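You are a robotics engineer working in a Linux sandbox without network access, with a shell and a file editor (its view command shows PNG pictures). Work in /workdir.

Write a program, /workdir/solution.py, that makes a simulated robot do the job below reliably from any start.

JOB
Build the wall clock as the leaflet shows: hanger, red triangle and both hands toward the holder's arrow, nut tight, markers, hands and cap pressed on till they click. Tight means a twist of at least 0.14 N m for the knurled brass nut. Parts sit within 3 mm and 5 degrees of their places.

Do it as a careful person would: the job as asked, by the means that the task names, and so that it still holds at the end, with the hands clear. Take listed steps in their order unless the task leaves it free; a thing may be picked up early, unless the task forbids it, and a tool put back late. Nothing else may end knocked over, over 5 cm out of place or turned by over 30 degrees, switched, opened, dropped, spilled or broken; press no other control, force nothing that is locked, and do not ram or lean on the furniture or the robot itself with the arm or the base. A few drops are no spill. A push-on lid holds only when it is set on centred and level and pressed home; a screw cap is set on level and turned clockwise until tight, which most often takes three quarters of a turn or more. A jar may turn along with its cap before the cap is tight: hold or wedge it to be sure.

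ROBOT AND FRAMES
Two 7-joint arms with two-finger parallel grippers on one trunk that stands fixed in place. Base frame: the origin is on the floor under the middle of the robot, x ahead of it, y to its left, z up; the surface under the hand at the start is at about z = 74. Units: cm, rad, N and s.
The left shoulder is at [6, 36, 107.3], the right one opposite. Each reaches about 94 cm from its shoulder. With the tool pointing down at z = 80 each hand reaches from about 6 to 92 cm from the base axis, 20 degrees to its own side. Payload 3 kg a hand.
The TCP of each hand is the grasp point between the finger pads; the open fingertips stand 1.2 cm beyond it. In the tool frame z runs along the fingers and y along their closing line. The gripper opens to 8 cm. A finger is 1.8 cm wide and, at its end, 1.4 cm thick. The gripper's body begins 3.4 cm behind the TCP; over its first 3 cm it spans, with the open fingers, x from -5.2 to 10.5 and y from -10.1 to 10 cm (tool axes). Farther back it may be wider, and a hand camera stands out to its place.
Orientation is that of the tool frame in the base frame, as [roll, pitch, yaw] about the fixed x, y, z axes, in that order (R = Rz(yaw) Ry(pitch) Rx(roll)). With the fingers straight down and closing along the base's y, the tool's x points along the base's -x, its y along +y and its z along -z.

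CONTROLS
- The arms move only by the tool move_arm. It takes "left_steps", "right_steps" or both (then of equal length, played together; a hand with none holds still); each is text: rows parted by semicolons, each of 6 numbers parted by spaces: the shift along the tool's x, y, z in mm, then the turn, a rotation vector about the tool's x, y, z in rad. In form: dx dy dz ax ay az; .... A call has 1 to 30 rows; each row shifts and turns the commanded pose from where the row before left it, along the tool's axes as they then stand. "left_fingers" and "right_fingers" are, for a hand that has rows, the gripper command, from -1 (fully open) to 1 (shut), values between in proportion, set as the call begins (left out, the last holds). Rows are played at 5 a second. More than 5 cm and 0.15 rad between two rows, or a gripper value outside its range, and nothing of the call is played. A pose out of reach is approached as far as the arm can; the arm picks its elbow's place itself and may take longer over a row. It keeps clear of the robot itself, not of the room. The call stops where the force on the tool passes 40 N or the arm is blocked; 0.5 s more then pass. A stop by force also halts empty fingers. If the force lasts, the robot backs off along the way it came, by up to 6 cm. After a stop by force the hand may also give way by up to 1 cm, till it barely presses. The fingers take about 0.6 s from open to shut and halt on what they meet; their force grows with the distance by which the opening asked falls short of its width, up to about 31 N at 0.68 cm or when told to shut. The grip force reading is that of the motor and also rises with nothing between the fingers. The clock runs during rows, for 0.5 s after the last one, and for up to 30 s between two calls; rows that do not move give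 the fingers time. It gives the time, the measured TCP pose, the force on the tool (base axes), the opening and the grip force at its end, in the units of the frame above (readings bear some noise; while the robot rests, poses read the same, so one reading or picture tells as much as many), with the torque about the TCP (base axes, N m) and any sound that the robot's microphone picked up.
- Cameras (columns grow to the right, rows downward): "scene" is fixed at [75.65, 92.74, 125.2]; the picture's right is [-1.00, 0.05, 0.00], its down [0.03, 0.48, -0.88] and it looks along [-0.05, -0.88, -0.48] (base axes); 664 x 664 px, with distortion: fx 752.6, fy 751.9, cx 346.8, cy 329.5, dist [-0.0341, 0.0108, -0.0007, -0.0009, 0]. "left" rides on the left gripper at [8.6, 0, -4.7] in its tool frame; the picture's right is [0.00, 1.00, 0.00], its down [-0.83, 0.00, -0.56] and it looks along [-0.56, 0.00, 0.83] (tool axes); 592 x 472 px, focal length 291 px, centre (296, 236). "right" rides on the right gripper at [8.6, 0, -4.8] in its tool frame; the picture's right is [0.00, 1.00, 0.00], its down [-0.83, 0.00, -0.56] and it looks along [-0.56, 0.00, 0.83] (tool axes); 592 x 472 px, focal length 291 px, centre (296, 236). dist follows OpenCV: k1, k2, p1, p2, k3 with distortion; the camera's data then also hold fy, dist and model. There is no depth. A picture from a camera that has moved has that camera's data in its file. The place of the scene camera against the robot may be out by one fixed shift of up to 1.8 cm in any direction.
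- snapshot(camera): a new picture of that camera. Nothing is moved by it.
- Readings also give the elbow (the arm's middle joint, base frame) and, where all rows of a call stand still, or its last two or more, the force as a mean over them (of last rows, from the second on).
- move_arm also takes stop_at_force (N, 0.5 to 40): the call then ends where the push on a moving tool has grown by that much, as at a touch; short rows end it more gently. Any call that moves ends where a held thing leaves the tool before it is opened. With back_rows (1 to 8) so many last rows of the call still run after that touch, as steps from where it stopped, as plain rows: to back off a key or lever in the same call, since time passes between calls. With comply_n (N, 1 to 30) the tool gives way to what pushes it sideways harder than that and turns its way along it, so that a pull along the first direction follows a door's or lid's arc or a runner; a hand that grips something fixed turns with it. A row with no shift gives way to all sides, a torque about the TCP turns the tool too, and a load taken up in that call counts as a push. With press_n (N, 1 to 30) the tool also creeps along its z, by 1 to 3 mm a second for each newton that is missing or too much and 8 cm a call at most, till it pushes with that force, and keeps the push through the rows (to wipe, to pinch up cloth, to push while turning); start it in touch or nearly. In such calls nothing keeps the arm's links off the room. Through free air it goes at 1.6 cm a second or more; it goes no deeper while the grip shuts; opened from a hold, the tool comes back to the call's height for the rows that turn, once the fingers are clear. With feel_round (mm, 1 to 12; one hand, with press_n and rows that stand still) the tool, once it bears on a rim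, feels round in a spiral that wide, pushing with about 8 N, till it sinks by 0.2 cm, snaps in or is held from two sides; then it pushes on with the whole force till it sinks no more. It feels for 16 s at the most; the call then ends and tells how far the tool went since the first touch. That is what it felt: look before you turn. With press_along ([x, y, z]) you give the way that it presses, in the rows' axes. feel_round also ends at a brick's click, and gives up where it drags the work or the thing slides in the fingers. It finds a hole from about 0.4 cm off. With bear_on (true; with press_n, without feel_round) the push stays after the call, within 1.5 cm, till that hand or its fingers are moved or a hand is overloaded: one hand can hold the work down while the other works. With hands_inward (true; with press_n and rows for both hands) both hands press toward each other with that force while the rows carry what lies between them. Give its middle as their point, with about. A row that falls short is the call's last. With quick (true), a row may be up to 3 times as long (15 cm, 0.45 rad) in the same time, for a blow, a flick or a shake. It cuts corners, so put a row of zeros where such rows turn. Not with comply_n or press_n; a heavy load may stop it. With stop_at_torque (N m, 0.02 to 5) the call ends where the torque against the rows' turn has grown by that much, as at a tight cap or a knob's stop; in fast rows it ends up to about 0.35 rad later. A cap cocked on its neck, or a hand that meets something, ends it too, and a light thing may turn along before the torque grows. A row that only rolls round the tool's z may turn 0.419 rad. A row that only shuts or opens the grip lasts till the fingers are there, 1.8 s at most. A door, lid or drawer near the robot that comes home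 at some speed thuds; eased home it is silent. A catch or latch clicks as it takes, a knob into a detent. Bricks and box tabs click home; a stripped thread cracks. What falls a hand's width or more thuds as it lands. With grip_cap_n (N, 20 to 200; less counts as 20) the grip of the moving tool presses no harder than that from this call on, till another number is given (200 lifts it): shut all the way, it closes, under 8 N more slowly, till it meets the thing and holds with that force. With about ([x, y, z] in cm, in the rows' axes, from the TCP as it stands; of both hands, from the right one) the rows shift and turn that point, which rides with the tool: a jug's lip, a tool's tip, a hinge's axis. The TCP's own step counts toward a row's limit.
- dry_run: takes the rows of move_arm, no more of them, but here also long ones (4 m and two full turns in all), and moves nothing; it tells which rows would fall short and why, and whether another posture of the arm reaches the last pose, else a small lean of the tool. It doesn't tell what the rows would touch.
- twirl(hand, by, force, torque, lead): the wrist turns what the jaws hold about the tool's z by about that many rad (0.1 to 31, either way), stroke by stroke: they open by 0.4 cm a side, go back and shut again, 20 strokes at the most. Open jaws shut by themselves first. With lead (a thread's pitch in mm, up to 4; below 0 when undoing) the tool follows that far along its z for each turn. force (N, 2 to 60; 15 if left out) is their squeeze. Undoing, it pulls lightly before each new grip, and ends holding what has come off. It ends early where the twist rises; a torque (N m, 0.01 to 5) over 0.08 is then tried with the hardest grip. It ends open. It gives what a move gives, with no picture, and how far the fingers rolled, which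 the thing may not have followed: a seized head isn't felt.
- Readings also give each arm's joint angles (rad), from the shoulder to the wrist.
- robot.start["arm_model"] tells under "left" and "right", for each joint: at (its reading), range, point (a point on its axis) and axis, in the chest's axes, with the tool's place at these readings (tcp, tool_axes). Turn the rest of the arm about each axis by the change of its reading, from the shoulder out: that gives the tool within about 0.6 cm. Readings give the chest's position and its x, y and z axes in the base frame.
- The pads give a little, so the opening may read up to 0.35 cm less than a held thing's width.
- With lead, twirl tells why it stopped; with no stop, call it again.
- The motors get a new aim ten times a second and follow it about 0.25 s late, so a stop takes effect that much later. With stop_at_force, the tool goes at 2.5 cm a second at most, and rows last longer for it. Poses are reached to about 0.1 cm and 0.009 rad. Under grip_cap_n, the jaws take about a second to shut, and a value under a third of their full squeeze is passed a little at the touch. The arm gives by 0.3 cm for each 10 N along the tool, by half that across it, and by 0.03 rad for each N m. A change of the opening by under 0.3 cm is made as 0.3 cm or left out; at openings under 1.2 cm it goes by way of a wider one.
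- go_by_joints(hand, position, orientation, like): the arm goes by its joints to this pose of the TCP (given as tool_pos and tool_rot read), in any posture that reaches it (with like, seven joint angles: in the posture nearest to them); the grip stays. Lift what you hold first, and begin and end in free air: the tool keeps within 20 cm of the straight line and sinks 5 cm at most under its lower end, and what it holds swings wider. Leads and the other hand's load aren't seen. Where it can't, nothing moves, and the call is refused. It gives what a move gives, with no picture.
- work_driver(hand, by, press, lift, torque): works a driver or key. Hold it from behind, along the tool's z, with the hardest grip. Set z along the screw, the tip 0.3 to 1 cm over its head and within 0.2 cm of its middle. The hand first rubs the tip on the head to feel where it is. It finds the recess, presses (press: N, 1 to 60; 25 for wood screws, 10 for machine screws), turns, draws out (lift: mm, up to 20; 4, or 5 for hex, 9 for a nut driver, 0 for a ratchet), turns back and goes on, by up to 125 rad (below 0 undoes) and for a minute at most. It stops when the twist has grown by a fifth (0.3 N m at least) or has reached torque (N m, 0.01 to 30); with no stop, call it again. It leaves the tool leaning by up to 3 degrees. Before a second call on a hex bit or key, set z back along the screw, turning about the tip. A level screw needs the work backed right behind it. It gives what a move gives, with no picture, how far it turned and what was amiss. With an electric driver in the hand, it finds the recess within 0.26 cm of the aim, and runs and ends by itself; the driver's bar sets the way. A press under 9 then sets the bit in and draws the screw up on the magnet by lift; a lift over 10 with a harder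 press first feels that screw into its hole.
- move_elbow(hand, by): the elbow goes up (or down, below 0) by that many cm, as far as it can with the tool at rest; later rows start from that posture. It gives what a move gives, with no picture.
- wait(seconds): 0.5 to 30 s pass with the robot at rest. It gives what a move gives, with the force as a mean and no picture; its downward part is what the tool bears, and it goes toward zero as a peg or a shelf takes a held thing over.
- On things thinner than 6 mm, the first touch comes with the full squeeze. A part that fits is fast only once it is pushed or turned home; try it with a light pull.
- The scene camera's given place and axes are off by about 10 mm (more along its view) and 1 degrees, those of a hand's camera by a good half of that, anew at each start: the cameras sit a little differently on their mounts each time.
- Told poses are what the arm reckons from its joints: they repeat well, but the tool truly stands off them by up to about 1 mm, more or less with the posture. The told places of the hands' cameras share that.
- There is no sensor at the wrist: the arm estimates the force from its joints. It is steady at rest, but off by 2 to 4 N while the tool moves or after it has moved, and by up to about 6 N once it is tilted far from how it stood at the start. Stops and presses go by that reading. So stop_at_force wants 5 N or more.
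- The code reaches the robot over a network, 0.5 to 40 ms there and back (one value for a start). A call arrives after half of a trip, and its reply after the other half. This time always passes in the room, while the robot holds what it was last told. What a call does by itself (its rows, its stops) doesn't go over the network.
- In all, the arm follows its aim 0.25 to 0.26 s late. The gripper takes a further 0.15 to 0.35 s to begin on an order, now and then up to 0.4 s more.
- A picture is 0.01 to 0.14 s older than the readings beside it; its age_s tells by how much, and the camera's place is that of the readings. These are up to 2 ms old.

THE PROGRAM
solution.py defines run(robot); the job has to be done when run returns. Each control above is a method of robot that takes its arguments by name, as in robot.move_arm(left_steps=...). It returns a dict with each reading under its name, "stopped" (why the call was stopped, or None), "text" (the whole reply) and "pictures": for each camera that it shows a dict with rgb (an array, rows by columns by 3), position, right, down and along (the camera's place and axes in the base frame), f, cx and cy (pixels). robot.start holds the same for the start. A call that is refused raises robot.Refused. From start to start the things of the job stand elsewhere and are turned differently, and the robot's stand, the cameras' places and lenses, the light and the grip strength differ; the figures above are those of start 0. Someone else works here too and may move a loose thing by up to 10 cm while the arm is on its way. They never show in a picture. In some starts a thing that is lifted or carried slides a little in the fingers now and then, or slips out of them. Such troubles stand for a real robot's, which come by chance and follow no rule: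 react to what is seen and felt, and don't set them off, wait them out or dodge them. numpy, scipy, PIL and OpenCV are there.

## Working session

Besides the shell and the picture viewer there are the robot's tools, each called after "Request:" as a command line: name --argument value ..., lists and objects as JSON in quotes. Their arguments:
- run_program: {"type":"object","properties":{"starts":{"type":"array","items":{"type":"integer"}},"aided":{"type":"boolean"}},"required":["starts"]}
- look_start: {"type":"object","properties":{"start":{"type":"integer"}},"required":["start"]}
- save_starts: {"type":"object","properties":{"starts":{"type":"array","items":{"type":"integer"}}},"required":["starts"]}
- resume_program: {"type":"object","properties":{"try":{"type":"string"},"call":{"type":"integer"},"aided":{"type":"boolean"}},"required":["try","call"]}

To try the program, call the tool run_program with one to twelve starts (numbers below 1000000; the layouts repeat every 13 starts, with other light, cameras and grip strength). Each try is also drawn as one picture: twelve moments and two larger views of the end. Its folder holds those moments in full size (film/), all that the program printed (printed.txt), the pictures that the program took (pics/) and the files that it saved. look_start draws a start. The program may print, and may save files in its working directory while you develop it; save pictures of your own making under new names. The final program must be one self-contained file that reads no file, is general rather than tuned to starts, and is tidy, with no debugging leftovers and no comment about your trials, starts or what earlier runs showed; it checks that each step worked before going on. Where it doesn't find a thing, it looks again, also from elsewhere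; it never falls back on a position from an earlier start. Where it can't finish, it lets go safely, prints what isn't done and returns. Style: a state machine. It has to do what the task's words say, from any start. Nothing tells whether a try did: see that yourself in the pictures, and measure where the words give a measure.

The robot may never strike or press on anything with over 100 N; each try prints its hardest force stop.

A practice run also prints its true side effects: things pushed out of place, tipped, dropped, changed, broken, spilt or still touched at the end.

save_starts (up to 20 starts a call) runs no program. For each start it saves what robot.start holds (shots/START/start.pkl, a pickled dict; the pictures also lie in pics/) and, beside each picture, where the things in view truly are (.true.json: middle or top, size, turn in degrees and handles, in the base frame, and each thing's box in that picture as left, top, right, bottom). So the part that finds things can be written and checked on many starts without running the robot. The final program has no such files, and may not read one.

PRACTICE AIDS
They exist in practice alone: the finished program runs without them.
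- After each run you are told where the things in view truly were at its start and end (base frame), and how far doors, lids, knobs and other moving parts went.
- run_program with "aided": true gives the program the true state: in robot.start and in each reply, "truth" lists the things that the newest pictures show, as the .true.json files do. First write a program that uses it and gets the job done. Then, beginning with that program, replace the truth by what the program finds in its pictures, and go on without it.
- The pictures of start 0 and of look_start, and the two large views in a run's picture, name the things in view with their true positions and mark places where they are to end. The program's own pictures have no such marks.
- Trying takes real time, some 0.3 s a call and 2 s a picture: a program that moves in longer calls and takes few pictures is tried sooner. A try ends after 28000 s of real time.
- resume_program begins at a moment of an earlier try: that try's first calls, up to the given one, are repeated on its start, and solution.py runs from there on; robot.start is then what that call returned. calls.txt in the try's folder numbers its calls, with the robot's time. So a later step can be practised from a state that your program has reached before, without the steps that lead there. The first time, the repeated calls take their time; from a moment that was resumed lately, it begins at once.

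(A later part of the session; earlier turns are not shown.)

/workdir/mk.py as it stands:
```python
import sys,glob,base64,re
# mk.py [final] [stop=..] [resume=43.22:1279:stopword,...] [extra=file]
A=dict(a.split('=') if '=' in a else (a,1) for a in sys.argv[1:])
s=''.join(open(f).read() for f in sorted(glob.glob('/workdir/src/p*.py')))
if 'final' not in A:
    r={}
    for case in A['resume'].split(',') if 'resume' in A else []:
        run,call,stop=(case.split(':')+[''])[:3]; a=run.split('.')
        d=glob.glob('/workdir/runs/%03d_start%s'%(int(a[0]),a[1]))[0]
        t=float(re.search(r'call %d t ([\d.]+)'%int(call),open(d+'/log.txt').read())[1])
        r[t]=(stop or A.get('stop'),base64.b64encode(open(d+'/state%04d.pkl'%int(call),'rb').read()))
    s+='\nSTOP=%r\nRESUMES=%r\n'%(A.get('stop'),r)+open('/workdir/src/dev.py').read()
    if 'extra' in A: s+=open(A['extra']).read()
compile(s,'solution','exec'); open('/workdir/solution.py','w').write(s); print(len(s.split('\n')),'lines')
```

```bash
cd /workdir; grep -h "STATE\|PRINT\|MOVED" runs/078_start72/log.txt | cut -c1-140; echo; grep -h "STATE\|PRINT" runs/079_start74/log.txt | cut -c1-140; python mk.py final; awk 'length>120' solution.py | head; python -m pyflakes solution.py 2>&1 | head; cp solution.py final_080.py; rm -rf src_bak_080; cp -r src src_bak_080
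```

```text
STATE find_part washer call 379 t 685.9
   MOVED clock movement [74.1, 15.0, 78.3] -90.0 0
   MOVED red rubber spacer [73.0, 15.1, 77.1] -75.0 0
   MOVED blue resin dial [72.9, 15.0, 77.8] -92.0 0
   MOVED steel washer [84.9, -10.3, 74.9] -86.0 0
   MOVED knurled brass nut [86.0, -17.9, 75.2] -87.0 0
   MOVED large gold marker [66.3, -3.9, 75.6] -93.0 0
   MOVED large gold marker [66.0, -8.1, 75.6] -93.0 0
   MOVED large gold marker [70.7, -4.2, 75.6] -93.0 0
   MOVED large gold marker [70.4, -8.4, 75.6] -93.0 0
   MOVED small white marker [65.8, -12.3, 75.6] -93.0 0
   MOVED small white marker [65.6, -16.5, 75.6] -93.0 0
   MOVED small white marker [65.3, -20.7, 75.6] -93.0 0
   MOVED small white marker [65.1, -24.9, 75.6] -93.0 0
   MOVED small white marker [70.2, -12.6, 75.6] -93.0 0
   MOVED small white marker [70.0, -16.7, 75.6] -93.0 0
   MOVED small white marker [69.7, -20.9, 75.6] -93.0 0
STATE drag_part washer call 389 t 707.1
STATE find_part washer call 396 t 725.0
   MOVED steel washer [83.4, -9.3, 74.9] -84.0 0
STATE pick_part washer call 406 t 740.1
STATE carry_part washer call 414 t 753.2
   MOVED steel washer [72.8, 14.8, 83.6] -24.0 1
   MOVED steel washer [72.8, 15.0, 82.1] -24.0 1
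STATE fit_part washer call 420 t 760.7
STATE check_part washer call 423 t 770.0
   MOVED steel washer [72.9, 14.9, 78.4] -24.0 0
STATE find_part nut call 424 t 770.0
PRINT not done: nut, running the nut down, aligning the dial, tightening the nut, gold marker, gold marker, gold marker, gold marker, pressi

STATE find_part minute hand call 999 t 1823.1
STATE pick_part minute hand call 1009 t 1841.9
STATE carry_part minute hand call 1017 t 1857.5
STATE lay_down minute hand call 1017 t 1857.5
STATE find_part minute hand call 1022 t 1869.7
STATE tip_part minute hand call 1030 t 1885.2
STATE find_part minute hand call 1035 t 1899.6
STATE tip_part minute hand call 1046 t 1914.9
STATE find_part minute hand call 1051 t 1929.4
STATE tip_part minute hand call 1062 t 1946.1
STATE find_part minute hand call 1067 t 1965.4
STATE pick_part minute hand call 1080 t 1995.6
STATE carry_part minute hand call 1088 t 2007.6
STATE fit_part minute hand call 1095 t 2019.4
STATE check_part minute hand call 1112 t 2036.9
STATE find_part cap call 1113 t 2036.9
STATE pick_part cap call 1114 t 2036.9
STATE carry_part cap call 1121 t 2049.2
STATE fit_part cap call 1127 t 2058.3
STATE check_part cap call 1135 t 2068.9
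STATE inspect last inspection call 1136 t 2068.9
PRINT the clock is built
2348 lines
python3.13: No module named pyflakes
```

Request:
run_program --starts '[112,113,114,115,116,117,118,119,120,121,122,123]'

```text
start 112: the program ran to its end; ended at 1146 s after 723 calls; force stops 0; side effects: none; picture: runs/080_start112/film.png
truly, at the start (base frame, cm): clock movement middle [86.3, 35.2, 77.4], turned -55.0 degrees; red rubber spacer middle [84.1, -6.6, 75.8], turned -93.0 degrees; blue resin dial middle [66.0, 41.6, 80.5], turned -99.0 degrees; steel washer middle [83.8, -12.6, 75.7], turned -93.0 degrees; knurled brass nut middle [83.5, -18.6, 75.2], turned -93.0 degrees; large gold marker middle [59.5, -5.1, 75.6], turned -74.0 degrees; large gold marker middle [60.7, -9.1, 75.6], turned -74.0 degrees; large gold marker middle [63.8, -3.9, 75.6], turned -74.0 degrees; large gold marker middle [64.9, -7.9, 75.6], turned -74.0 degrees; small white marker middle [61.9, -13.2, 75.6], turned -74.0 degrees; small white marker middle [63.1, -17.2, 75.6], turned -74.0 degrees; small white marker middle [64.3, -21.2, 75.6], turned -74.0 degrees; small white marker middle [65.5, -25.3, 75.6], turned -74.0 degrees; small white marker middle [66.1, -11.9, 75.6], turned -74.0 degrees; small white marker middle [67.3, -16.0, 75.6], turned -74.0 degrees; small white marker middle [68.5, -20.0, 75.6], turned -74.0 degrees
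truly, at the end (base frame, cm): blue resin dial middle [73.2, 15.0, 77.8], turned -89.0 degrees; knurled brass nut middle [73.1, 15.0, 78.9], turned -103.0 degrees; large gold marker middle [81.0, 15.0, 78.5], turned -44.0 degrees; large gold marker middle [73.2, 7.2, 78.5], turned -71.0 degrees; large gold marker middle [73.1, 22.8, 78.5], turned -55.0 degrees; large gold marker middle [65.4, 14.9, 78.5], turned -63.0 degrees; small white marker middle [79.9, 18.9, 78.5], turned -42.0 degrees; small white marker middle [80.0, 11.1, 78.5], turned -48.0 degrees; small white marker middle [77.1, 8.2, 78.5], turned -57.0 degrees; small white marker middle [66.4, 18.8, 78.5], turned -46.0 degrees; small white marker middle [77.0, 21.8, 78.5], turned -40.0 degrees; small white marker middle [69.2, 21.7, 78.5], turned -47.0 degrees; small white marker middle [69.3, 8.2, 78.5], turned -54.0 degrees; small white marker middle [66.4, 11.0, 78.5], turned -51.0 degrees; short hour hand middle [74.9, 15.0, 79.8], turned -90.0 degrees; long minute hand middle [75.9, 15.0, 80.7], turned -90.0 degrees
the clock is built

start 113: the program ran to its end; ended at 1229 s after 766 calls; force stops 0; side effects: none; picture: runs/080_start113/film.png
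truly, at the start (base frame, cm): clock movement middle [83.4, 43.1, 77.4], turned 16.0 degrees; red rubber spacer middle [81.8, -10.3, 75.8], turned -99.0 degrees; blue resin dial middle [59.2, 44.7, 80.5], turned -100.0 degrees; steel washer middle [80.8, -16.2, 75.7], turned -99.0 degrees; knurled brass nut middle [79.8, -22.2, 75.2], turned -99.0 degrees; large gold marker middle [57.7, -3.9, 75.6], turned -89.0 degrees; large gold marker middle [57.8, -8.1, 75.6], turned -89.0 degrees; large gold marker middle [62.1, -3.8, 75.6], turned -89.0 degrees; large gold marker middle [62.2, -8.0, 75.6], turned -89.0 degrees; small white marker middle [57.9, -12.3, 75.6], turned -89.0 degrees; small white marker middle [58.0, -16.5, 75.6], turned -89.0 degrees; small white marker middle [58.1, -20.7, 75.6], turned -89.0 degrees; small white marker middle [58.2, -24.9, 75.6], turned -89.0 degrees; small white marker middle [62.3, -12.2, 75.6], turned -89.0 degrees; small white marker middle [62.4, -16.4, 75.6], turned -89.0 degrees; small white marker middle [62.5, -20.6, 75.6], turned -89.0 degrees
truly, at the end (base frame, cm): blue resin dial middle [73.0, 14.9, 77.8], turned -91.0 degrees; knurled brass nut middle [73.0, 14.9, 78.9], turned -111.0 degrees; large gold marker middle [80.8, 14.7, 78.5], turned -60.0 degrees; large gold marker middle [72.8, 7.1, 78.5], turned -86.0 degrees; large gold marker middle [73.2, 22.7, 78.5], turned -55.0 degrees; large gold marker middle [65.2, 15.1, 78.5], turned -78.0 degrees; small white marker middle [79.8, 18.6, 78.5], turned -58.0 degrees; small white marker middle [79.6, 10.8, 78.5], turned -63.0 degrees; small white marker middle [76.7, 8.0, 78.5], turned -72.0 degrees; small white marker middle [66.3, 19.0, 78.5],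 turned -61.0 degrees; small white marker middle [77.0, 21.6, 78.5], turned -56.0 degrees; small white marker middle [69.2, 21.7, 78.5], turned -61.0 degrees; small white marker middle [68.9, 8.2, 78.5], turned -69.0 degrees; small white marker middle [66.1, 11.2, 78.5], turned -64.0 degrees; short hour hand middle [74.9, 14.9, 79.8], turned -91.0 degrees; long minute hand middle [75.9, 14.9, 80.7], turned -91.0 degrees
the clock is built

start 114: the program ran to its end; ended at 1286 s after 800 calls; force stops 0; side effects: none; picture: runs/080_start114/film.png
truly, at the start (base frame, cm): clock movement middle [85.4, 35.6, 77.4], turned -4.0 degrees; red rubber spacer middle [74.9, -11.1, 75.8], turned -91.0 degrees; blue resin dial middle [66.5, 47.3, 80.5], turned -125.0 degrees; steel washer middle [74.8, -17.1, 75.7], turned -91.0 degrees; knurled brass nut middle [74.7, -23.1, 75.2], turned -91.0 degrees; large gold marker middle [58.0, -2.8, 75.6], turned -89.0 degrees; large gold marker middle [58.1, -7.0, 75.6], turned -89.0 degrees; large gold marker middle [62.4, -2.7, 75.6], turned -89.0 degrees; large gold marker middle [62.5, -6.9, 75.6], turned -89.0 degrees; small white marker middle [58.1, -11.2, 75.6], turned -89.0 degrees; small white marker middle [58.1, -15.4, 75.6], turned -89.0 degrees; small white marker middle [58.2, -19.6, 75.6], turned -89.0 degrees; small white marker middle [58.2, -23.8, 75.6], turned -89.0 degrees; small white marker middle [62.5, -11.1, 75.6], turned -89.0 degrees; small white marker middle [62.5, -15.3, 75.6], turned -89.0 degrees; small white marker middle [62.6, -19.5, 75.6], turned -89.0 degrees
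truly, at the end (base frame, cm): blue resin dial middle [73.0, 15.1, 77.8], turned -91.0 degrees; knurled brass nut middle [73.1, 15.1, 78.9], turned -110.0 degrees; large gold marker middle [80.8, 15.0, 78.5], turned -59.0 degrees; large gold marker middle [72.9, 7.3, 78.5], turned -86.0 degrees; large gold marker middle [73.1, 22.9, 78.5], turned -55.0 degrees; large gold marker middle [65.2, 15.2, 78.5], turned -78.0 degrees; small white marker middle [79.8, 18.9, 78.5], turned -56.0 degrees; small white marker middle [79.7, 11.1, 78.5], turned -62.0 degrees; small white marker middle [76.8, 8.3, 78.5], turned -70.0 degrees; small white marker middle [66.3, 19.1, 78.5], turned -59.0 degrees; small white marker middle [77.0, 21.8, 78.5], turned -55.0 degrees; small white marker middle [69.2, 21.9, 78.5], turned -62.0 degrees; small white marker middle [69.0, 8.4, 78.5], turned -69.0 degrees; small white marker middle [66.2, 11.3, 78.5], turned -66.0 degrees; short hour hand middle [74.9, 15.1, 79.8], turned -91.0 degrees; long minute hand middle [75.9, 15.1, 80.7], turned -90.0 degrees
red spacer: the right arm was stopped: stopped in row 12 (right hand): the held thing left the tool; the commanded pose is now the measured one
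the clock is built

start 115: the program ran to its end; ended at 1353 s after 855 calls; force stops 0; side effects: none; picture: runs/080_start115/film.png
truly, at the start (base frame, cm): clock movement middle [87.1, 37.5, 77.4], turned -15.0 degrees; red rubber spacer middle [81.3, -6.3, 75.8], turned -78.0 degrees; blue resin dial middle [65.7, 46.4, 80.5], turned -111.0 degrees; steel washer middle [82.6, -12.2, 75.7], turned -78.0 degrees; knurled brass nut middle [83.8, -18.0, 75.2], turned -78.0 degrees; large gold marker middle [62.6, -2.0, 75.6], turned -100.0 degrees; large gold marker middle [61.8, -6.1, 75.6], turned -100.0 degrees; large gold marker middle [66.9, -2.7, 75.6], turned -100.0 degrees; large gold marker middle [66.2, -6.9, 75.6], turned -100.0 degrees; small white marker middle [61.1, -10.3, 75.6], turned -100.0 degrees; small white marker middle [60.4, -14.4, 75.6], turned -100.0 degrees; small white marker middle [59.6, -18.5, 75.6], turned -100.0 degrees; small white marker middle [58.9, -22.7, 75.6], turned -100.0 degrees; small white marker middle [65.4, -11.0, 75.6], turned -100.0 degrees; small white marker middle [64.7, -15.2, 75.6], turned -100.0 degrees; small white marker middle [64.0, -19.3, 75.6], turned -100.0 degrees
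truly, at the end (base frame, cm): blue resin dial middle [73.0, 15.0, 77.8], turned -91.0 degrees; knurled brass nut middle [73.1, 15.0, 78.9], turned -76.0 degrees; large gold marker middle [80.8, 14.9, 78.5], turned -133.0 degrees; large gold marker middle [72.9, 7.2, 78.5], turned -101.0 degrees; large gold marker middle [73.1, 22.8, 78.5], turned -69.0 degrees; large gold marker middle [65.2, 15.2, 78.5], turned -77.0 degrees; small white marker middle [79.8, 18.8, 78.5], turned -72.0 degrees; small white marker middle [79.7, 11.0, 78.5], turned -80.0 degrees; small white marker middle [76.8, 8.2, 78.5], turned -87.0 degrees; small white marker middle [66.2, 11.3, 78.5], turned 138.0 degrees; small white marker middle [77.0, 21.7, 78.5], turned -72.0 degrees; small white marker middle [69.2, 21.9, 78.5], turned -77.0 degrees; small white marker middle [69.0, 8.4, 78.5], turned -84.0 degrees; small white marker middle [66.3, 19.1, 78.5], turned -78.0 degrees; short hour hand middle [74.9, 15.0, 79.8], turned -91.0 degrees; long minute hand middle [75.9, 14.9, 80.7], turned -91.0 degrees
movement: the movement does not go on
white marker: the right arm was stopped: stopped in row 27 (right hand): the held thing left the tool; the commanded pose is now the measured one
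white marker: the white marker is not on its seat
the clock is built

start 116: the program ran to its end; ended at 1257 s after 791 calls; force stops 0; side effects: none; picture: runs/080_start116/film.png
truly, at the start (base frame, cm): clock movement middle [82.8, 40.5, 77.4], turned -19.0 degrees; red rubber spacer middle [86.6, -8.5, 75.8], turned -92.0 degrees; blue resin dial middle [64.5, 40.4, 80.5], turned -70.0 degrees; steel washer middle [86.3, -14.5, 75.7], turned -92.0 degrees; knurled brass nut middle [86.1, -20.5, 75.2], turned -92.0 degrees; large gold marker middle [64.9, -9.6, 75.6], turned -97.0 degrees; large gold marker middle [64.5, -13.7, 75.6], turned -97.0 degrees; large gold marker middle [69.3, -10.1, 75.6], turned -97.0 degrees; large gold marker middle [68.8, -14.2, 75.6], turned -97.0 degrees; small white marker middle [64.0, -17.9, 75.6], turned -97.0 degrees; small white marker middle [63.5, -22.1, 75.6], turned -97.0 degrees; small white marker middle [63.0, -26.3, 75.6], turned -97.0 degrees; small white marker middle [62.6, -30.4, 75.6], turned -97.0 degrees; small white marker middle [68.4, -18.4, 75.6], turned -97.0 degrees; small white marker middle [67.9, -22.6, 75.6], turned -97.0 degrees; small white marker middle [67.4, -26.8, 75.6], turned -97.0 degrees
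truly, at the end (base frame, cm): blue resin dial middle [73.1, 15.1, 77.8], turned -90.0 degrees; knurled brass nut middle [73.1, 15.0, 78.9], turned -105.0 degrees; large gold marker middle [80.9, 15.1, 78.5], turned -59.0 degrees; large gold marker middle [73.1, 7.3, 78.5], turned -86.0 degrees; large gold marker middle [73.1, 22.9, 78.5], turned -54.0 degrees; large gold marker middle [65.3, 15.1, 78.5], turned -78.0 degrees; small white marker middle [79.9, 19.0, 78.5], turned -73.0 degrees; small white marker middle [79.9, 11.2, 78.5], turned -63.0 degrees; small white marker middle [77.0, 8.3, 78.5], turned -71.0 degrees; small white marker middle [66.4, 19.0, 78.5], turned -62.0 degrees; small white marker middle [77.0, 21.8, 78.5], turned -71.0 degrees; small white marker middle [69.2, 21.8, 78.5], turned -61.0 degrees; small white marker middle [69.2, 8.3, 78.5], turned -69.0 degrees; small white marker middle [66.4, 11.2, 78.5], turned -66.0 degrees; short hour hand middle [74.9, 15.0, 79.8], turned -91.0 degrees; long minute hand middle [75.9, 15.0, 80.7], turned -90.0 degrees
movement: the movement is no longer where it was
the clock is built

start 117: the program ran to its end; ended at 1225 s after 761 calls; force stops 0; side effects: none; picture: runs/080_start117/film.png
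truly, at the start (base frame, cm): clock movement middle [80.4, 40.3, 77.4], turned -22.0 degrees; red rubber spacer middle [83.4, -7.6, 75.8], turned -92.0 degrees; blue resin dial middle [63.3, 42.1, 80.5], turned -84.0 degrees; steel washer middle [83.3, -13.6, 75.7], turned -92.0 degrees; knurled brass nut middle [83.1, -19.6, 75.2], turned -92.0 degrees; large gold marker middle [64.7, -4.8, 75.6], turned -100.0 degrees; large gold marker middle [63.9, -9.0, 75.6], turned -100.0 degrees; large gold marker middle [69.0, -5.6, 75.6], turned -100.0 degrees; large gold marker middle [68.2, -9.8, 75.6], turned -100.0 degrees; small white marker middle [63.1, -13.1, 75.6], turned -100.0 degrees; small white marker middle [62.4, -17.2, 75.6], turned -100.0 degrees; small white marker middle [61.6, -21.4, 75.6], turned -100.0 degrees; small white marker middle [60.9, -25.5, 75.6], turned -100.0 degrees; small white marker middle [67.5, -13.9, 75.6], turned -100.0 degrees; small white marker middle [66.7, -18.0, 75.6], turned -100.0 degrees; small white marker middle [65.9, -22.2, 75.6], turned -100.0 degrees
truly, at the end (base frame, cm): blue resin dial middle [73.0, 15.1, 77.8], turned -92.0 degrees; knurled brass nut middle [73.0, 15.1, 78.9], turned -113.0 degrees; large gold marker middle [80.8, 14.8, 78.5], turned -120.0 degrees; large gold marker middle [72.7, 7.3, 78.5], turned -86.0 degrees; large gold marker middle [73.2, 22.9, 78.5], turned -115.0 degrees; large gold marker middle [65.2, 15.3, 78.5], turned -78.0 degrees; small white marker middle [79.8, 18.7, 78.5], turned -72.0 degrees; small white marker middle [79.6, 10.9, 78.5], turned -78.0 degrees; small white marker middle [76.6, 8.2, 78.5], turned -87.0 degrees; small white marker middle [66.3, 19.2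, 78.5], turned -61.0 degrees; small white marker middle [77.1, 21.7, 78.5], turned -72.0 degrees; small white marker middle [69.3, 21.9, 78.5], turned -76.0 degrees; small white marker middle [68.8, 8.4, 78.5], turned -84.0 degrees; small white marker middle [66.1, 11.4, 78.5], turned -66.0 degrees; short hour hand middle [74.9, 15.0, 79.8], turned -92.0 degrees; long minute hand middle [75.9, 15.0, 80.7], turned -91.0 degrees
the clock is built

start 118: the program ran to its end; ended at 1270 s after 765 calls; force stops 0; side effects: none; picture: runs/080_start118/film.png
truly, at the start (base frame, cm): clock movement middle [87.0, 35.8, 77.4], turned -45.0 degrees; red rubber spacer middle [85.9, -9.3, 75.8], turned -97.0 degrees; blue resin dial middle [64.6, 37.0, 80.5], turned -92.0 degrees; steel washer middle [85.1, -15.3, 75.7], turned -97.0 degrees; knurled brass nut middle [84.4, -21.2, 75.2], turned -97.0 degrees; large gold marker middle [64.7, -8.1, 75.6], turned -85.0 degrees; large gold marker middle [65.0, -12.3, 75.6], turned -85.0 degrees; large gold marker middle [69.1, -7.8, 75.6], turned -85.0 degrees; large gold marker middle [69.4, -12.0, 75.6], turned -85.0 degrees; small white marker middle [65.4, -16.5, 75.6], turned -85.0 degrees; small white marker middle [65.7, -20.7, 75.6], turned -85.0 degrees; small white marker middle [66.0, -24.9, 75.6], turned -85.0 degrees; small white marker middle [66.4, -29.1, 75.6], turned -85.0 degrees; small white marker middle [69.7, -16.1, 75.6], turned -85.0 degrees; small white marker middle [70.1, -20.3, 75.6], turned -85.0 degrees; small white marker middle [70.4, -24.5, 75.6], turned -85.0 degrees
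truly, at the end (base frame, cm): blue resin dial middle [73.1, 15.1, 77.8], turned -91.0 degrees; knurled brass nut middle [73.1, 15.1, 78.9], turned -105.0 degrees; large gold marker middle [80.9, 14.9, 78.5], turned -59.0 degrees; large gold marker middle [73.0, 7.3, 78.5], turned -71.0 degrees; large gold marker middle [73.3, 22.9, 78.5], turned -54.0 degrees; large gold marker middle [65.3, 15.2, 78.5], turned -62.0 degrees; small white marker middle [80.0, 18.8, 78.5], turned -57.0 degrees; small white marker middle [69.1, 8.4, 78.5], turned -95.0 degrees; small white marker middle [69.4, 21.9, 78.5], turned -46.0 degrees; small white marker middle [66.5, 19.1, 78.5], turned -46.0 degrees; small white marker middle [77.2, 21.7, 78.5], turned -56.0 degrees; small white marker middle [79.8, 11.0, 78.5], turned -63.0 degrees; small white marker middle [76.9, 8.2, 78.5], turned -57.0 degrees; small white marker middle [66.3, 11.3, 78.5], turned -51.0 degrees; short hour hand middle [74.9, 15.1, 79.8], turned -91.0 degrees; long minute hand middle [75.9, 15.0, 80.7], turned -91.0 degrees
white marker: the left arm was stopped: stopped in row 15 (left hand): the held thing left the tool; the commanded pose is now the measured one
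the clock is built

start 119: the program ran to its end; ended at 1255 s after 787 calls; force stops 0; side effects: none; picture: runs/080_start119/film.png
truly, at the start (base frame, cm): clock movement middle [86.8, 37.9, 77.4], turned -18.0 degrees; red rubber spacer middle [84.8, -3.5, 75.8], turned -88.0 degrees; blue resin dial middle [66.9, 44.7, 80.5], turned -129.0 degrees; steel washer middle [85.0, -9.5, 75.7], turned -88.0 degrees; knurled brass nut middle [85.2, -15.5, 75.2], turned -88.0 degrees; large gold marker middle [60.4, -0.5, 75.6], turned -91.0 degrees; large gold marker middle [60.3, -4.7, 75.6], turned -91.0 degrees; large gold marker middle [64.8, -0.6, 75.6], turned -91.0 degrees; large gold marker middle [64.7, -4.8, 75.6], turned -91.0 degrees; small white marker middle [60.3, -8.9, 75.6], turned -91.0 degrees; small white marker middle [60.2, -13.1, 75.6], turned -91.0 degrees; small white marker middle [60.1, -17.3, 75.6], turned -91.0 degrees; small white marker middle [60.0, -21.5, 75.6], turned -91.0 degrees; small white marker middle [64.7, -9.0, 75.6], turned -91.0 degrees; small white marker middle [64.6, -13.2, 75.6], turned -91.0 degrees; small white marker middle [64.5, -17.4, 75.6], turned -91.0 degrees
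truly, at the end (base frame, cm): blue resin dial middle [72.9, 15.0, 77.8], turned -91.0 degrees; knurled brass nut middle [73.0, 15.0, 78.9], turned -110.0 degrees; large gold marker middle [80.7, 14.9, 78.5], turned -60.0 degrees; large gold marker middle [72.8, 7.2, 78.5], turned -85.0 degrees; large gold marker middle [73.0, 22.8, 78.5], turned -55.0 degrees; large gold marker middle [65.1, 15.1, 78.5], turned -77.0 degrees; small white marker middle [79.7, 18.8, 78.5], turned -56.0 degrees; small white marker middle [79.6, 11.0, 78.5], turned -62.0 degrees; small white marker middle [76.7, 8.2, 78.5], turned -72.0 degrees; small white marker middle [66.2, 19.0, 78.5], turned -57.0 degrees; small white marker middle [76.9, 21.7, 78.5], turned -70.0 degrees; small white marker middle [69.1, 21.8, 78.5], turned -61.0 degrees; small white marker middle [68.9, 8.3, 78.5], turned -69.0 degrees; small white marker middle [66.1, 11.2, 78.5], turned -65.0 degrees; short hour hand middle [74.8, 14.9, 79.8], turned -91.0 degrees; long minute hand middle [75.8, 14.9, 80.7], turned -91.0 degrees
the clock is built

start 120: the program ran to its end; ended at 1238 s after 766 calls; force stops 0; side effects: none; picture: runs/080_start120/film.png
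truly, at the start (base frame, cm): clock movement middle [81.7, 41.7, 77.4], turned -7.0 degrees; red rubber spacer middle [84.6, -0.6, 75.8], turned -93.0 degrees; blue resin dial middle [61.0, 40.0, 80.5], turned -135.0 degrees; steel washer middle [84.2, -6.6, 75.7], turned -93.0 degrees; knurled brass nut middle [83.9, -12.6, 75.2], turned -93.0 degrees; large gold marker middle [65.1, -1.4, 75.6], turned -102.0 degrees; large gold marker middle [64.2, -5.5, 75.6], turned -102.0 degrees; large gold marker middle [69.4, -2.3, 75.6], turned -102.0 degrees; large gold marker middle [68.5, -6.4, 75.6], turned -102.0 degrees; small white marker middle [63.4, -9.6, 75.6], turned -102.0 degrees; small white marker middle [62.5, -13.7, 75.6], turned -102.0 degrees; small white marker middle [61.6, -17.8, 75.6], turned -102.0 degrees; small white marker middle [60.8, -21.9, 75.6], turned -102.0 degrees; small white marker middle [67.7, -10.5, 75.6], turned -102.0 degrees; small white marker middle [66.8, -14.6, 75.6], turned -102.0 degrees; small white marker middle [65.9, -18.7, 75.6], turned -102.0 degrees
truly, at the end (base frame, cm): blue resin dial middle [72.9, 14.9, 77.8], turned -91.0 degrees; knurled brass nut middle [73.0, 14.9, 78.9], turned -99.0 degrees; large gold marker middle [80.7, 14.8, 78.5], turned -120.0 degrees; large gold marker middle [72.8, 7.1, 78.5], turned -101.0 degrees; large gold marker middle [73.1, 22.7, 78.5], turned -115.0 degrees; large gold marker middle [65.1, 15.0, 78.5], turned -76.0 degrees; small white marker middle [79.8, 18.7, 78.5], turned -72.0 degrees; small white marker middle [79.6, 10.9, 78.5], turned -78.0 degrees; small white marker middle [76.8, 8.1, 78.5], turned -87.0 degrees; small white marker middle [66.2, 18.9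, 78.5], turned -75.0 degrees; small white marker middle [76.9, 21.6, 78.5], turned -71.0 degrees; small white marker middle [69.1, 21.7, 78.5], turned -77.0 degrees; small white marker middle [69.0, 8.2, 78.5], turned -85.0 degrees; small white marker middle [66.1, 11.1, 78.5], turned -81.0 degrees; short hour hand middle [74.9, 14.9, 79.8], turned -91.0 degrees; long minute hand middle [75.9, 14.9, 80.7], turned -91.0 degrees
the clock is built

start 121: the program ran to its end; ended at 1312 s after 798 calls; force stops 0; side effects: none; picture: runs/080_start121/film.png
truly, at the start (base frame, cm): clock movement middle [84.4, 42.8, 77.4], turned -38.0 degrees; red rubber spacer middle [80.0, -9.6, 75.8], turned -80.0 degrees; blue resin dial middle [64.9, 35.5, 80.5], turned -94.0 degrees; steel washer middle [81.1, -15.5, 75.7], turned -80.0 degrees; knurled brass nut middle [82.2, -21.4, 75.2], turned -80.0 degrees; large gold marker middle [59.4, -5.5, 75.6], turned -86.0 degrees; large gold marker middle [59.6, -9.7, 75.6], turned -86.0 degrees; large gold marker middle [63.8, -5.3, 75.6], turned -86.0 degrees; large gold marker middle [64.0, -9.5, 75.6], turned -86.0 degrees; small white marker middle [59.9, -13.9, 75.6], turned -86.0 degrees; small white marker middle [60.1, -18.1, 75.6], turned -86.0 degrees; small white marker middle [60.4, -22.3, 75.6], turned -86.0 degrees; small white marker middle [60.7, -26.5, 75.6], turned -86.0 degrees; small white marker middle [64.3, -13.7, 75.6], turned -86.0 degrees; small white marker middle [64.5, -17.8, 75.6], turned -86.0 degrees; small white marker middle [64.8, -22.0, 75.6], turned -86.0 degrees
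truly, at the end (base frame, cm): blue resin dial middle [73.1, 15.0, 77.8], turned -91.0 degrees; knurled brass nut middle [73.1, 15.0, 78.9], turned -79.0 degrees; large gold marker middle [80.9, 14.9, 78.5], turned -59.0 degrees; large gold marker middle [73.0, 7.2, 78.5], turned -86.0 degrees; large gold marker middle [73.2, 22.8, 78.5], turned -54.0 degrees; large gold marker middle [65.3, 15.1, 78.5], turned -62.0 degrees; small white marker middle [79.9, 18.8, 78.5], turned -57.0 degrees; small white marker middle [77.0, 21.7, 78.5], turned -56.0 degrees; small white marker middle [69.3, 21.8, 78.5], turned -61.0 degrees; small white marker middle [66.4, 19.0, 78.5], turned -48.0 degrees; small white marker middle [69.1, 8.3, 78.5], turned 27.0 degrees; small white marker middle [79.8, 11.0, 78.5], turned -62.0 degrees; small white marker middle [76.9, 8.2, 78.5], turned -72.0 degrees; small white marker middle [66.3, 11.2, 78.5], turned -52.0 degrees; short hour hand middle [74.9, 15.0, 79.8], turned -91.0 degrees; long minute hand middle [75.9, 15.0, 80.7], turned -90.0 degrees
movement: the left arm was stopped: stopped in row 6 (left hand): the held thing left the tool; the commanded pose is now the measured one
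white marker: the left arm was stopped: stopped in row 16 (left hand): the held thing left the tool; the commanded pose is now the measured one
the clock is built

start 122: the program ran to its end; ended at 1260 s after 776 calls; force stops 0; side effects: none; picture: runs/080_start122/film.png
truly, at the start (base frame, cm): clock movement middle [86.9, 34.6, 77.4], turned -16.0 degrees; red rubber spacer middle [84.6, -5.6, 75.8], turned -91.0 degrees; blue resin dial middle [64.2, 39.2, 80.5], turned -129.0 degrees; steel washer middle [84.5, -11.6, 75.7], turned -91.0 degrees; knurled brass nut middle [84.5, -17.6, 75.2], turned -91.0 degrees; large gold marker middle [59.1, -1.3, 75.6], turned -87.0 degrees; large gold marker middle [59.3, -5.5, 75.6], turned -87.0 degrees; large gold marker middle [63.5, -1.1, 75.6], turned -87.0 degrees; large gold marker middle [63.7, -5.3, 75.6], turned -87.0 degrees; small white marker middle [59.5, -9.7, 75.6], turned -87.0 degrees; small white marker middle [59.8, -13.9, 75.6], turned -87.0 degrees; small white marker middle [60.0, -18.1, 75.6], turned -87.0 degrees; small white marker middle [60.2, -22.3, 75.6], turned -87.0 degrees; small white marker middle [63.9, -9.5, 75.6], turned -87.0 degrees; small white marker middle [64.1, -13.7, 75.6], turned -87.0 degrees; small white marker middle [64.4, -17.9, 75.6], turned -87.0 degrees
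truly, at the end (base frame, cm): blue resin dial middle [73.0, 15.0, 77.8], turned -91.0 degrees; knurled brass nut middle [73.1, 15.0, 78.9], turned -109.0 degrees; large gold marker middle [80.8, 14.9, 78.5], turned -60.0 degrees; large gold marker middle [72.9, 7.2, 78.5], turned -86.0 degrees; large gold marker middle [73.1, 22.8, 78.5], turned -55.0 degrees; large gold marker middle [65.2, 15.1, 78.5], turned -78.0 degrees; small white marker middle [79.8, 18.8, 78.5], turned -58.0 degrees; small white marker middle [79.7, 11.0, 78.5], turned -63.0 degrees; small white marker middle [76.9, 8.2, 78.5], turned -73.0 degrees; small white marker middle [66.3, 18.9, 78.5], turned -62.0 degrees; small white marker middle [77.0, 21.7, 78.5], turned -55.0 degrees; small white marker middle [69.2, 21.8, 78.5], turned -62.0 degrees; small white marker middle [69.1, 8.3, 78.5], turned -70.0 degrees; small white marker middle [66.2, 11.1, 78.5], turned -67.0 degrees; short hour hand middle [74.9, 15.0, 79.8], turned -91.0 degrees; long minute hand middle [75.9, 15.0, 80.7], turned -91.0 degrees
hour hand: the hour hand has turned in the fingers
the clock is built

start 123: the program ran to its end; ended at 1275 s after 791 calls; force stops 0; side effects: none; picture: runs/080_start123/film.png
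truly, at the start (base frame, cm): clock movement middle [88.9, 35.9, 77.4], turned -14.0 degrees; red rubber spacer middle [81.8, -10.6, 75.8], turned -93.0 degrees; blue resin dial middle [62.0, 43.3, 80.5], turned -105.0 degrees; steel washer middle [81.5, -16.6, 75.7], turned -93.0 degrees; knurled brass nut middle [81.2, -22.6, 75.2], turned -93.0 degrees; large gold marker middle [59.7, -4.2, 75.6], turned -83.0 degrees; large gold marker middle [60.2, -8.4, 75.6], turned -83.0 degrees; large gold marker middle [64.1, -3.7, 75.6], turned -83.0 degrees; large gold marker middle [64.6, -7.9, 75.6], turned -83.0 degrees; small white marker middle [60.7, -12.6, 75.6], turned -83.0 degrees; small white marker middle [61.2, -16.8, 75.6], turned -83.0 degrees; small white marker middle [61.7, -20.9, 75.6], turned -83.0 degrees; small white marker middle [62.1, -25.1, 75.6], turned -83.0 degrees; small white marker middle [65.1, -12.1, 75.6], turned -83.0 degrees; small white marker middle [65.5, -16.3, 75.6], turned -83.0 degrees; small white marker middle [66.0, -20.4, 75.6], turned -83.0 degrees
truly, at the end (base frame, cm): blue resin dial middle [72.9, 15.0, 77.8], turned -90.0 degrees; knurled brass nut middle [73.0, 15.0, 78.9], turned 6.0 degrees; large gold marker middle [80.7, 15.1, 78.5], turned -60.0 degrees; large gold marker middle [73.0, 7.2, 78.5], turned -71.0 degrees; large gold marker middle [72.9, 22.8, 78.5], turned -54.0 degrees; large gold marker middle [65.1, 15.0, 78.5], turned -63.0 degrees; small white marker middle [79.7, 19.0, 78.5], turned -57.0 degrees; small white marker middle [79.7, 11.2, 78.5], turned -61.0 degrees; small white marker middle [76.9, 8.3, 78.5], turned -72.0 degrees; small white marker middle [66.2, 18.9, 78.5], turned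 -47.0 degrees; small white marker middle [76.8, 21.8, 78.5], turned -56.0 degrees; small white marker middle [69.0, 21.8, 78.5], turned -62.0 degrees; small white marker middle [69.1, 8.3, 78.5], turned -69.0 degrees; small white marker middle [66.2, 11.1, 78.5], turned -51.0 degrees; short hour hand middle [74.9, 15.1, 79.8], turned -89.0 degrees; long minute hand middle [75.9, 15.0, 80.7], turned -90.0 degrees
nut: the right arm was stopped: stopped in row 7 (right hand): the held thing left the tool; the commanded pose is now the measured one
hour hand: the hour hand can't be made out in the fingers
hour hand: the hour hand can't be made out in the fingers
hour hand: the hour hand can't be made out in the fingers
the clock is built
```

```bash
cd /workdir; grep -n "STATE\|MEAS\|MOVED long\|GRASP\|#10[2-7].*stop_at" runs/079_start74/log.txt | cut -c1-190 | sed -n 1,75p
```

```text
1:STATE find_part minute hand call 999 t 1823.1
30:   MEAS [235, 236] [ 75.38  -3.66   0.79 -89.23  11.75  -4.57] d [ 0.04 -0.12  0.09  0.    0.    2.93] 0.69 
34:   MEAS [235, 236] [  75.48   -2.94    0.8   -48.27 -173.35  164.49] d [-0.01  0.03 -0.01  0.    0.    0.05] 0.41 
38:   GRASP right [75.45 -3.27  1.26 -7.5  -1.65  0.  ] lean after 1.30 w 0.8 1.4 [0. 0. 2.] cpu 0.6
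39:STATE pick_part minute hand call 1009 t 1841.9
53:STATE carry_part minute hand call 1017 t 1857.5
54:STATE lay_down minute hand call 1017 t 1857.5
57:   #1020 r 14 [ 62.52 -38.87   2.19] F [ 0.7 -0.6 -1.5] tz -0.25 op 0.82 35.2 stop_at_force=6
61:STATE find_part minute hand call 1022 t 1869.7
70:   MEAS [240, 241] [ 62.99 -38.73   0.69  11.75  89.23 -96.42] d [ 0.02  0.03 -0.01  0.    0.    1.08] 0.67 
74:   MEAS [240, 241] [  62.87  -38.73    0.05   21.79  121.86 -104.56] d [  -0.24    0.     -0.75  199.12   91.27 -184.77] 0.54 
78:STATE tip_part minute hand call 1030 t 1885.2
80:   #1032 r 5 [ 64.83 -38.83   2.15] F [ 1.1 -0.2 -0.7] tz -0.14 op 0.0 6.7 stop_at_force=12
82:   #1033 r 11 [ 62.4  -38.54   2.14] F [ 1.2 -0.2 -1.1] tz -0.29 op 0.0 5.9 stop_at_force=15
86:STATE find_part minute hand call 1035 t 1899.6
100:   MEAS [244, 245] [ 60.59 -38.62   0.6  -11.75  89.23 -79.28] d [-0.13 -0.02 -0.1   0.    0.    3.22] 0.65 
104:   MEAS [244, 245] [ 60.72 -38.6    0.56 -11.72  83.58 -77.22] d [ -0.14   0.04   0.56 -11.72  83.58  10.06] 0.69 
108:   MEAS [244, 245] [ 60.62 -38.65  -0.26  -8.61 117.09 -94.38] d [  -0.24   -0.1    -1.06  170.26  136.7  -190.64] 0.55 
112:STATE tip_part minute hand call 1046 t 1914.9
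114:   #1048 r 5 [ 62.52 -38.18   2.2 ] F [0.1 0.2 0.1] tz 0.07 op 0.0 27.1 stop_at_force=12
116:   #1049 r 11 [ 60.09 -38.52   2.18] F [ 0.8 -0.2 -1. ] tz -0.02 op 0.0 27.5 stop_at_force=15
120:STATE find_part minute hand call 1051 t 1929.4
134:   MEAS [248, 249] [ 58.42 -39.11   0.68 -34.44  83.15 -63.38] d [ 0.02 -0.02 -0.02  0.    0.    4.12] 0.61 
138:   MEAS [248, 249] [  58.51  -39.04    0.7  -161.3   -79.76  116.12] d [ 0.   -0.02 -0.1   0.    0.   -0.19] 0.47 
142:   MEAS [248, 249] [ 58.44 -39.14   0.65 -37.86  79.65 -58.53] d [ -0.16  -0.12   0.65 -37.86  79.65  12.7 ] 0.73 
146:STATE tip_part minute hand call 1062 t 1946.1
148:   #1064 r 5 [ 60.14 -38.14   2.32] F [-0.2 -0.3 -0.2] tz -0.04 op 0.0 20.8 stop_at_force=12
150:   #1065 r 11 [ 57.91 -39.22   2.29] F [ 0.8 -1.  -1.2] tz -0.12 op 0.0 20.2 stop_at_force=15
154:STATE find_part minute hand call 1067 t 1965.4
168:   MEAS [252, 253] [  57.66  -39.62    1.09 -155.53  -78.09  114.98] d [-0.05 -0.06  0.29  5.77  1.67 -1.33] 0.88 
172:   MEAS [252, 253] [ 57.66 -39.62   0.31   0.     0.   -61.46] d [-0.05 -0.06  0.31  0.    0.    1.75] 0.97 
176:   MEAS [252, 253] [ 57.25 -39.86   0.81 -45.    77.94 -59.38] d [-0.03 -0.02  0.11  0.    0.    0.62] 0.66 
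182:   GRASP right [ 57.66 -39.62   1.52 -16.46  20.05  -0.  ] lean after 0.35 w 1.4 2.7 [0. 0. 2.] cpu 1.0
183:STATE pick_part minute hand call 1080 t 1995.6
195:STATE carry_part minute hand call 1088 t 2007.6
201:   MEAS [256] [73.09 15.    9.66  0.56 -0.01  0.2 ] d [0.03 0.08 0.   0.   0.   0.32] 0.83 T nut [73.1, 15.0, 78.9] -167.0 0
208:   MEAS [257] [73.08 14.97  8.18  0.19  0.51 -0.45] d [ 0.01  0.03  0.    0.    0.   -0.17] 0.81 T nut [73.1, 15.0, 78.9] -167.0 0
213:STATE fit_part minute hand call 1095 t 2019.4
218:   MEAS [258] [73.1  14.9   6.34  0.27  0.43 -0.03] d [-0.02 -0.02  0.    0.    0.    0.42] 0.76 T spacer [73.1, 14.9, 77.1] -86.0 0
223:   MEAS [259] [73.14 14.93  6.32  0.28  0.27 -0.17] d [-0.    0.02  0.    0.    0.   -0.09] 0.81 T spacer [73.1, 14.9, 77.1] -86.0 0
228:   MEAS [260] [73.16 14.93  6.32  0.28  0.27 -0.15] d [ 0.   -0.    0.    0.    0.    0.02] 0.80 T spacer [73.2, 14.9, 77.1] -86.0 0
233:   MEAS [261] [73.16 14.92  6.31  0.15  0.15 -0.2 ] d [ 0.01 -0.    0.    0.    0.   -0.1 ] 0.79 T spacer [73.2, 14.9, 77.1] -86.0 0
238:   MEAS [262] [73.17 14.92  6.31  0.08  0.08 -0.21] d [0.01 0.   0.   0.   0.   0.02] 0.76 T spacer [73.2, 14.9, 77.1] -86.0 0
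243:   MEAS [263] [73.16 14.9   6.3   0.16 -0.01 -0.19] d [-0.02 -0.03  0.    0.    0.    0.02] 0.75 T spacer [73.2, 14.9, 77.1] -86.0 0
250:STATE check_part minute hand call 1112 t 2036.9
256:STATE find_part cap call 1113 t 2036.9
258:   GRASP right [ 78.84 -28.07   2.4    5.44  20.05  -0.  ] lean after 0.35 w 1.3 2.6 [0. 0. 2.] cpu 1.3
259:STATE pick_part cap call 1114 t 2036.9
270:STATE carry_part cap call 1121 t 2049.2
274:   MEAS [267] [ 73.14  15.04   9.67  -0.19   0.14 -68.02] d [-0.01  0.07  0.    0.    0.    0.  ] 0.73 T spacer [73.1, 15.0, 77.1] -86.0 0
279:   MEAS [268] [ 73.13  14.94   8.14  -0.16  -0.34 -67.48] d [ 0.02 -0.02  0.    0.    0.    0.  ] 1.00 T spacer [73.1, 15.0, 77.1] -86.0 0
283:STATE fit_part cap call 1127 t 2058.3
293:STATE check_part cap call 1135 t 2068.9
298:STATE inspect last inspection call 1136 t 2068.9
```

```bash
cd /workdir; ls runs/080_start112 runs/080_start112/film; ls runs/080_start112/pics | tail -6; cat > tmp/ends.py <<'E'
import sys,glob,cv2,numpy as np
run=sys.argv[1]; ims=[]
for d in sorted(glob.glob('/workdir/runs/%s_*'%run)):
    f=sorted(glob.glob(d+'/pics/*.png'))[-1]
    im=cv2.imread(f)[60:420,116:476].copy(); cv2.putText(im,d.split('start')[1],(5,25),0,0.9,(0,255,255),2); ims.append(im)
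while len(ims)%4: ims.append(np.zeros_like(ims[0]))
cv2.imwrite('/workdir/tmp/a.png',np.vstack([np.hstack(ims[k:k+4]) for k in range(0,len(ims),4)]))
E
python tmp/ends.py 080
```

```text
runs/080_start112:
calls.txt
film
film.png
pics
printed.txt
solution.py

runs/080_start112/film:
00_0s.png
01_42s.png
02_81s.png
03_135s.png
04_198s.png
05_283s.png
06_398s.png
07_547s.png
08_714s.png
09_878s.png
10_1031s.png
11_1146s.png
774_right.json
774_right.png
777_left.json
777_left.png
779_left.json
779_left.png
```

View /workdir/tmp/a.png

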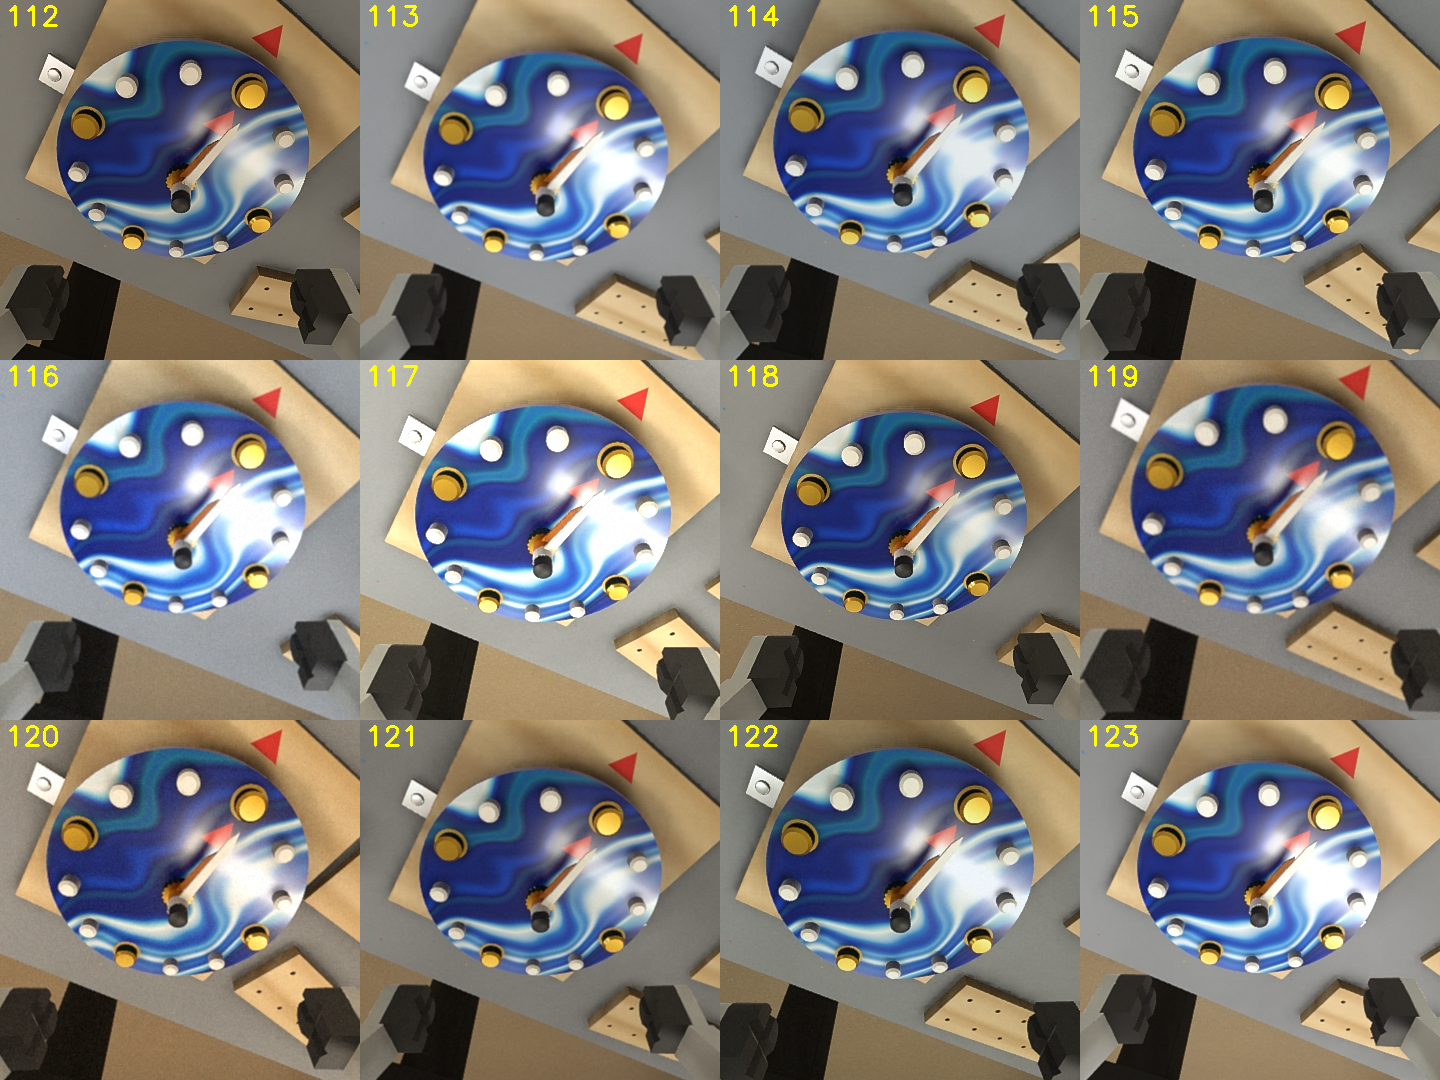

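```bash
cd /workdir; head -c 900 runs/080_start123/calls.txt; echo; wc -l runs/080_start123/calls.txt; ls runs/080_start123/pics/*.png | tail -50 | xargs -n1 basename | tr '\n' ' '; cat tmp/pp.py
```

```text
1 2.2 s go_by_joints
2 4.5 s move_arm
3 9.4 s go_by_joints
4 10.9 s move_arm
5 10.9 s snapshot
6 13.4 s go_by_joints
7 15.5 s move_arm
8 15.5 s snapshot
9 18.9 s move_arm
10 18.9 s snapshot
11 21.8 s move_arm
12 21.8 s snapshot
13 24.5 s move_arm
14 24.5 s snapshot
15 28.4 s move_arm
16 28.4 s snapshot
17 32.0 s move_arm
18 32.0 s snapshot
19 34.9 s move_arm
20 34.9 s snapshot
21 38.6 s move_arm
22 38.6 s snapshot
23 42.8 s move_arm
24 42.8 s snapshot
25 45.3 s move_arm
26 45.3 s snapshot
27 49.5 s move_arm
28 56.0 s move_arm
29 56.8 s move_arm
30 56.8 s snapshot
31 59.2 s go_by_joints
32 61.3 s move_arm
33 61.3 s snapshot
34 64.5 s move_arm
35 64.5 s snapshot
36 67.4 s move_arm
37 67.4 s snapshot
38 70.1 s move_arm
39 70.1 s snapshot
40 74.0 s move_arm
41 74.0 s snapshot
42 77.7 s move_arm
43 77.8 s snapshot
44 81.5 s move_arm
45 81.5 s snapshot
46 85.0 s move_arm
47 85.0 s snapshot
48 
791 runs/080_start123/calls.txt
619_right.png 624_right.png 627_right.png 629_right.png 635_right.png 637_right.png 642_right.png 645_left.png 709_right.png 711_right.png 717_right.png 720_right.png 724_right.png 728_right.png 738_right.png 741_right.png 743_right.png 745_right.png 748_right.png 751_right.png 758_right.png 760_right.png 763_right.png 765_right.png 767_right.png 769_right.png 771_right.png 773_right.png 775_right.png 777_right.png 784_right.png 787_right.png 789_right.png 795_right.png 797_right.png 801_right.png 803_right.png 805_right.png 807_right.png 809_right.png 811_right.png 813_right.png 820_right.png 823_right.png 825_right.png 831_right.png 833_right.png 843_right.png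 846_left.png 849_left.png import sys,cv2,glob,numpy as np
d=sys.argv[1]; cols=int(sys.argv[2]); x0,y0,x1,y1=map(int,sys.argv[3].split(',')); S=float(sys.argv[4])
ims=[]
for n in sys.argv[5:]:
    f=glob.glob(f'runs/{d}/pics/{int(n):03d}_*.png')[0]
    im=cv2.resize(cv2.imread(f)[y0:y1,x0:x1],None,fx=S,fy=S,interpolation=cv2.INTER_CUBIC)
    cv2.putText(im,n,(4,16),0,.6,(0,255,255),2); ims.append(im)
H,W=ims[0].shape[:2]; rows=(len(ims)+cols-1)//cols
M=np.zeros((rows*H,cols*W,3),np.uint8)
for k,i in enumerate(ims): M[k//cols*H:k//cols*H+H,k%cols*W:k%cols*W+W]=i
cv2.imwrite('tmp/a.png',M)
```

```bash
cd /workdir; python tmp/pp.py 080_start123 5 176,150,416,400 1.25 709 711 717 720 724 728 738 741 743 745 748 751 758 760 763 765 767 769 771 777
```

```text
(no output)
```

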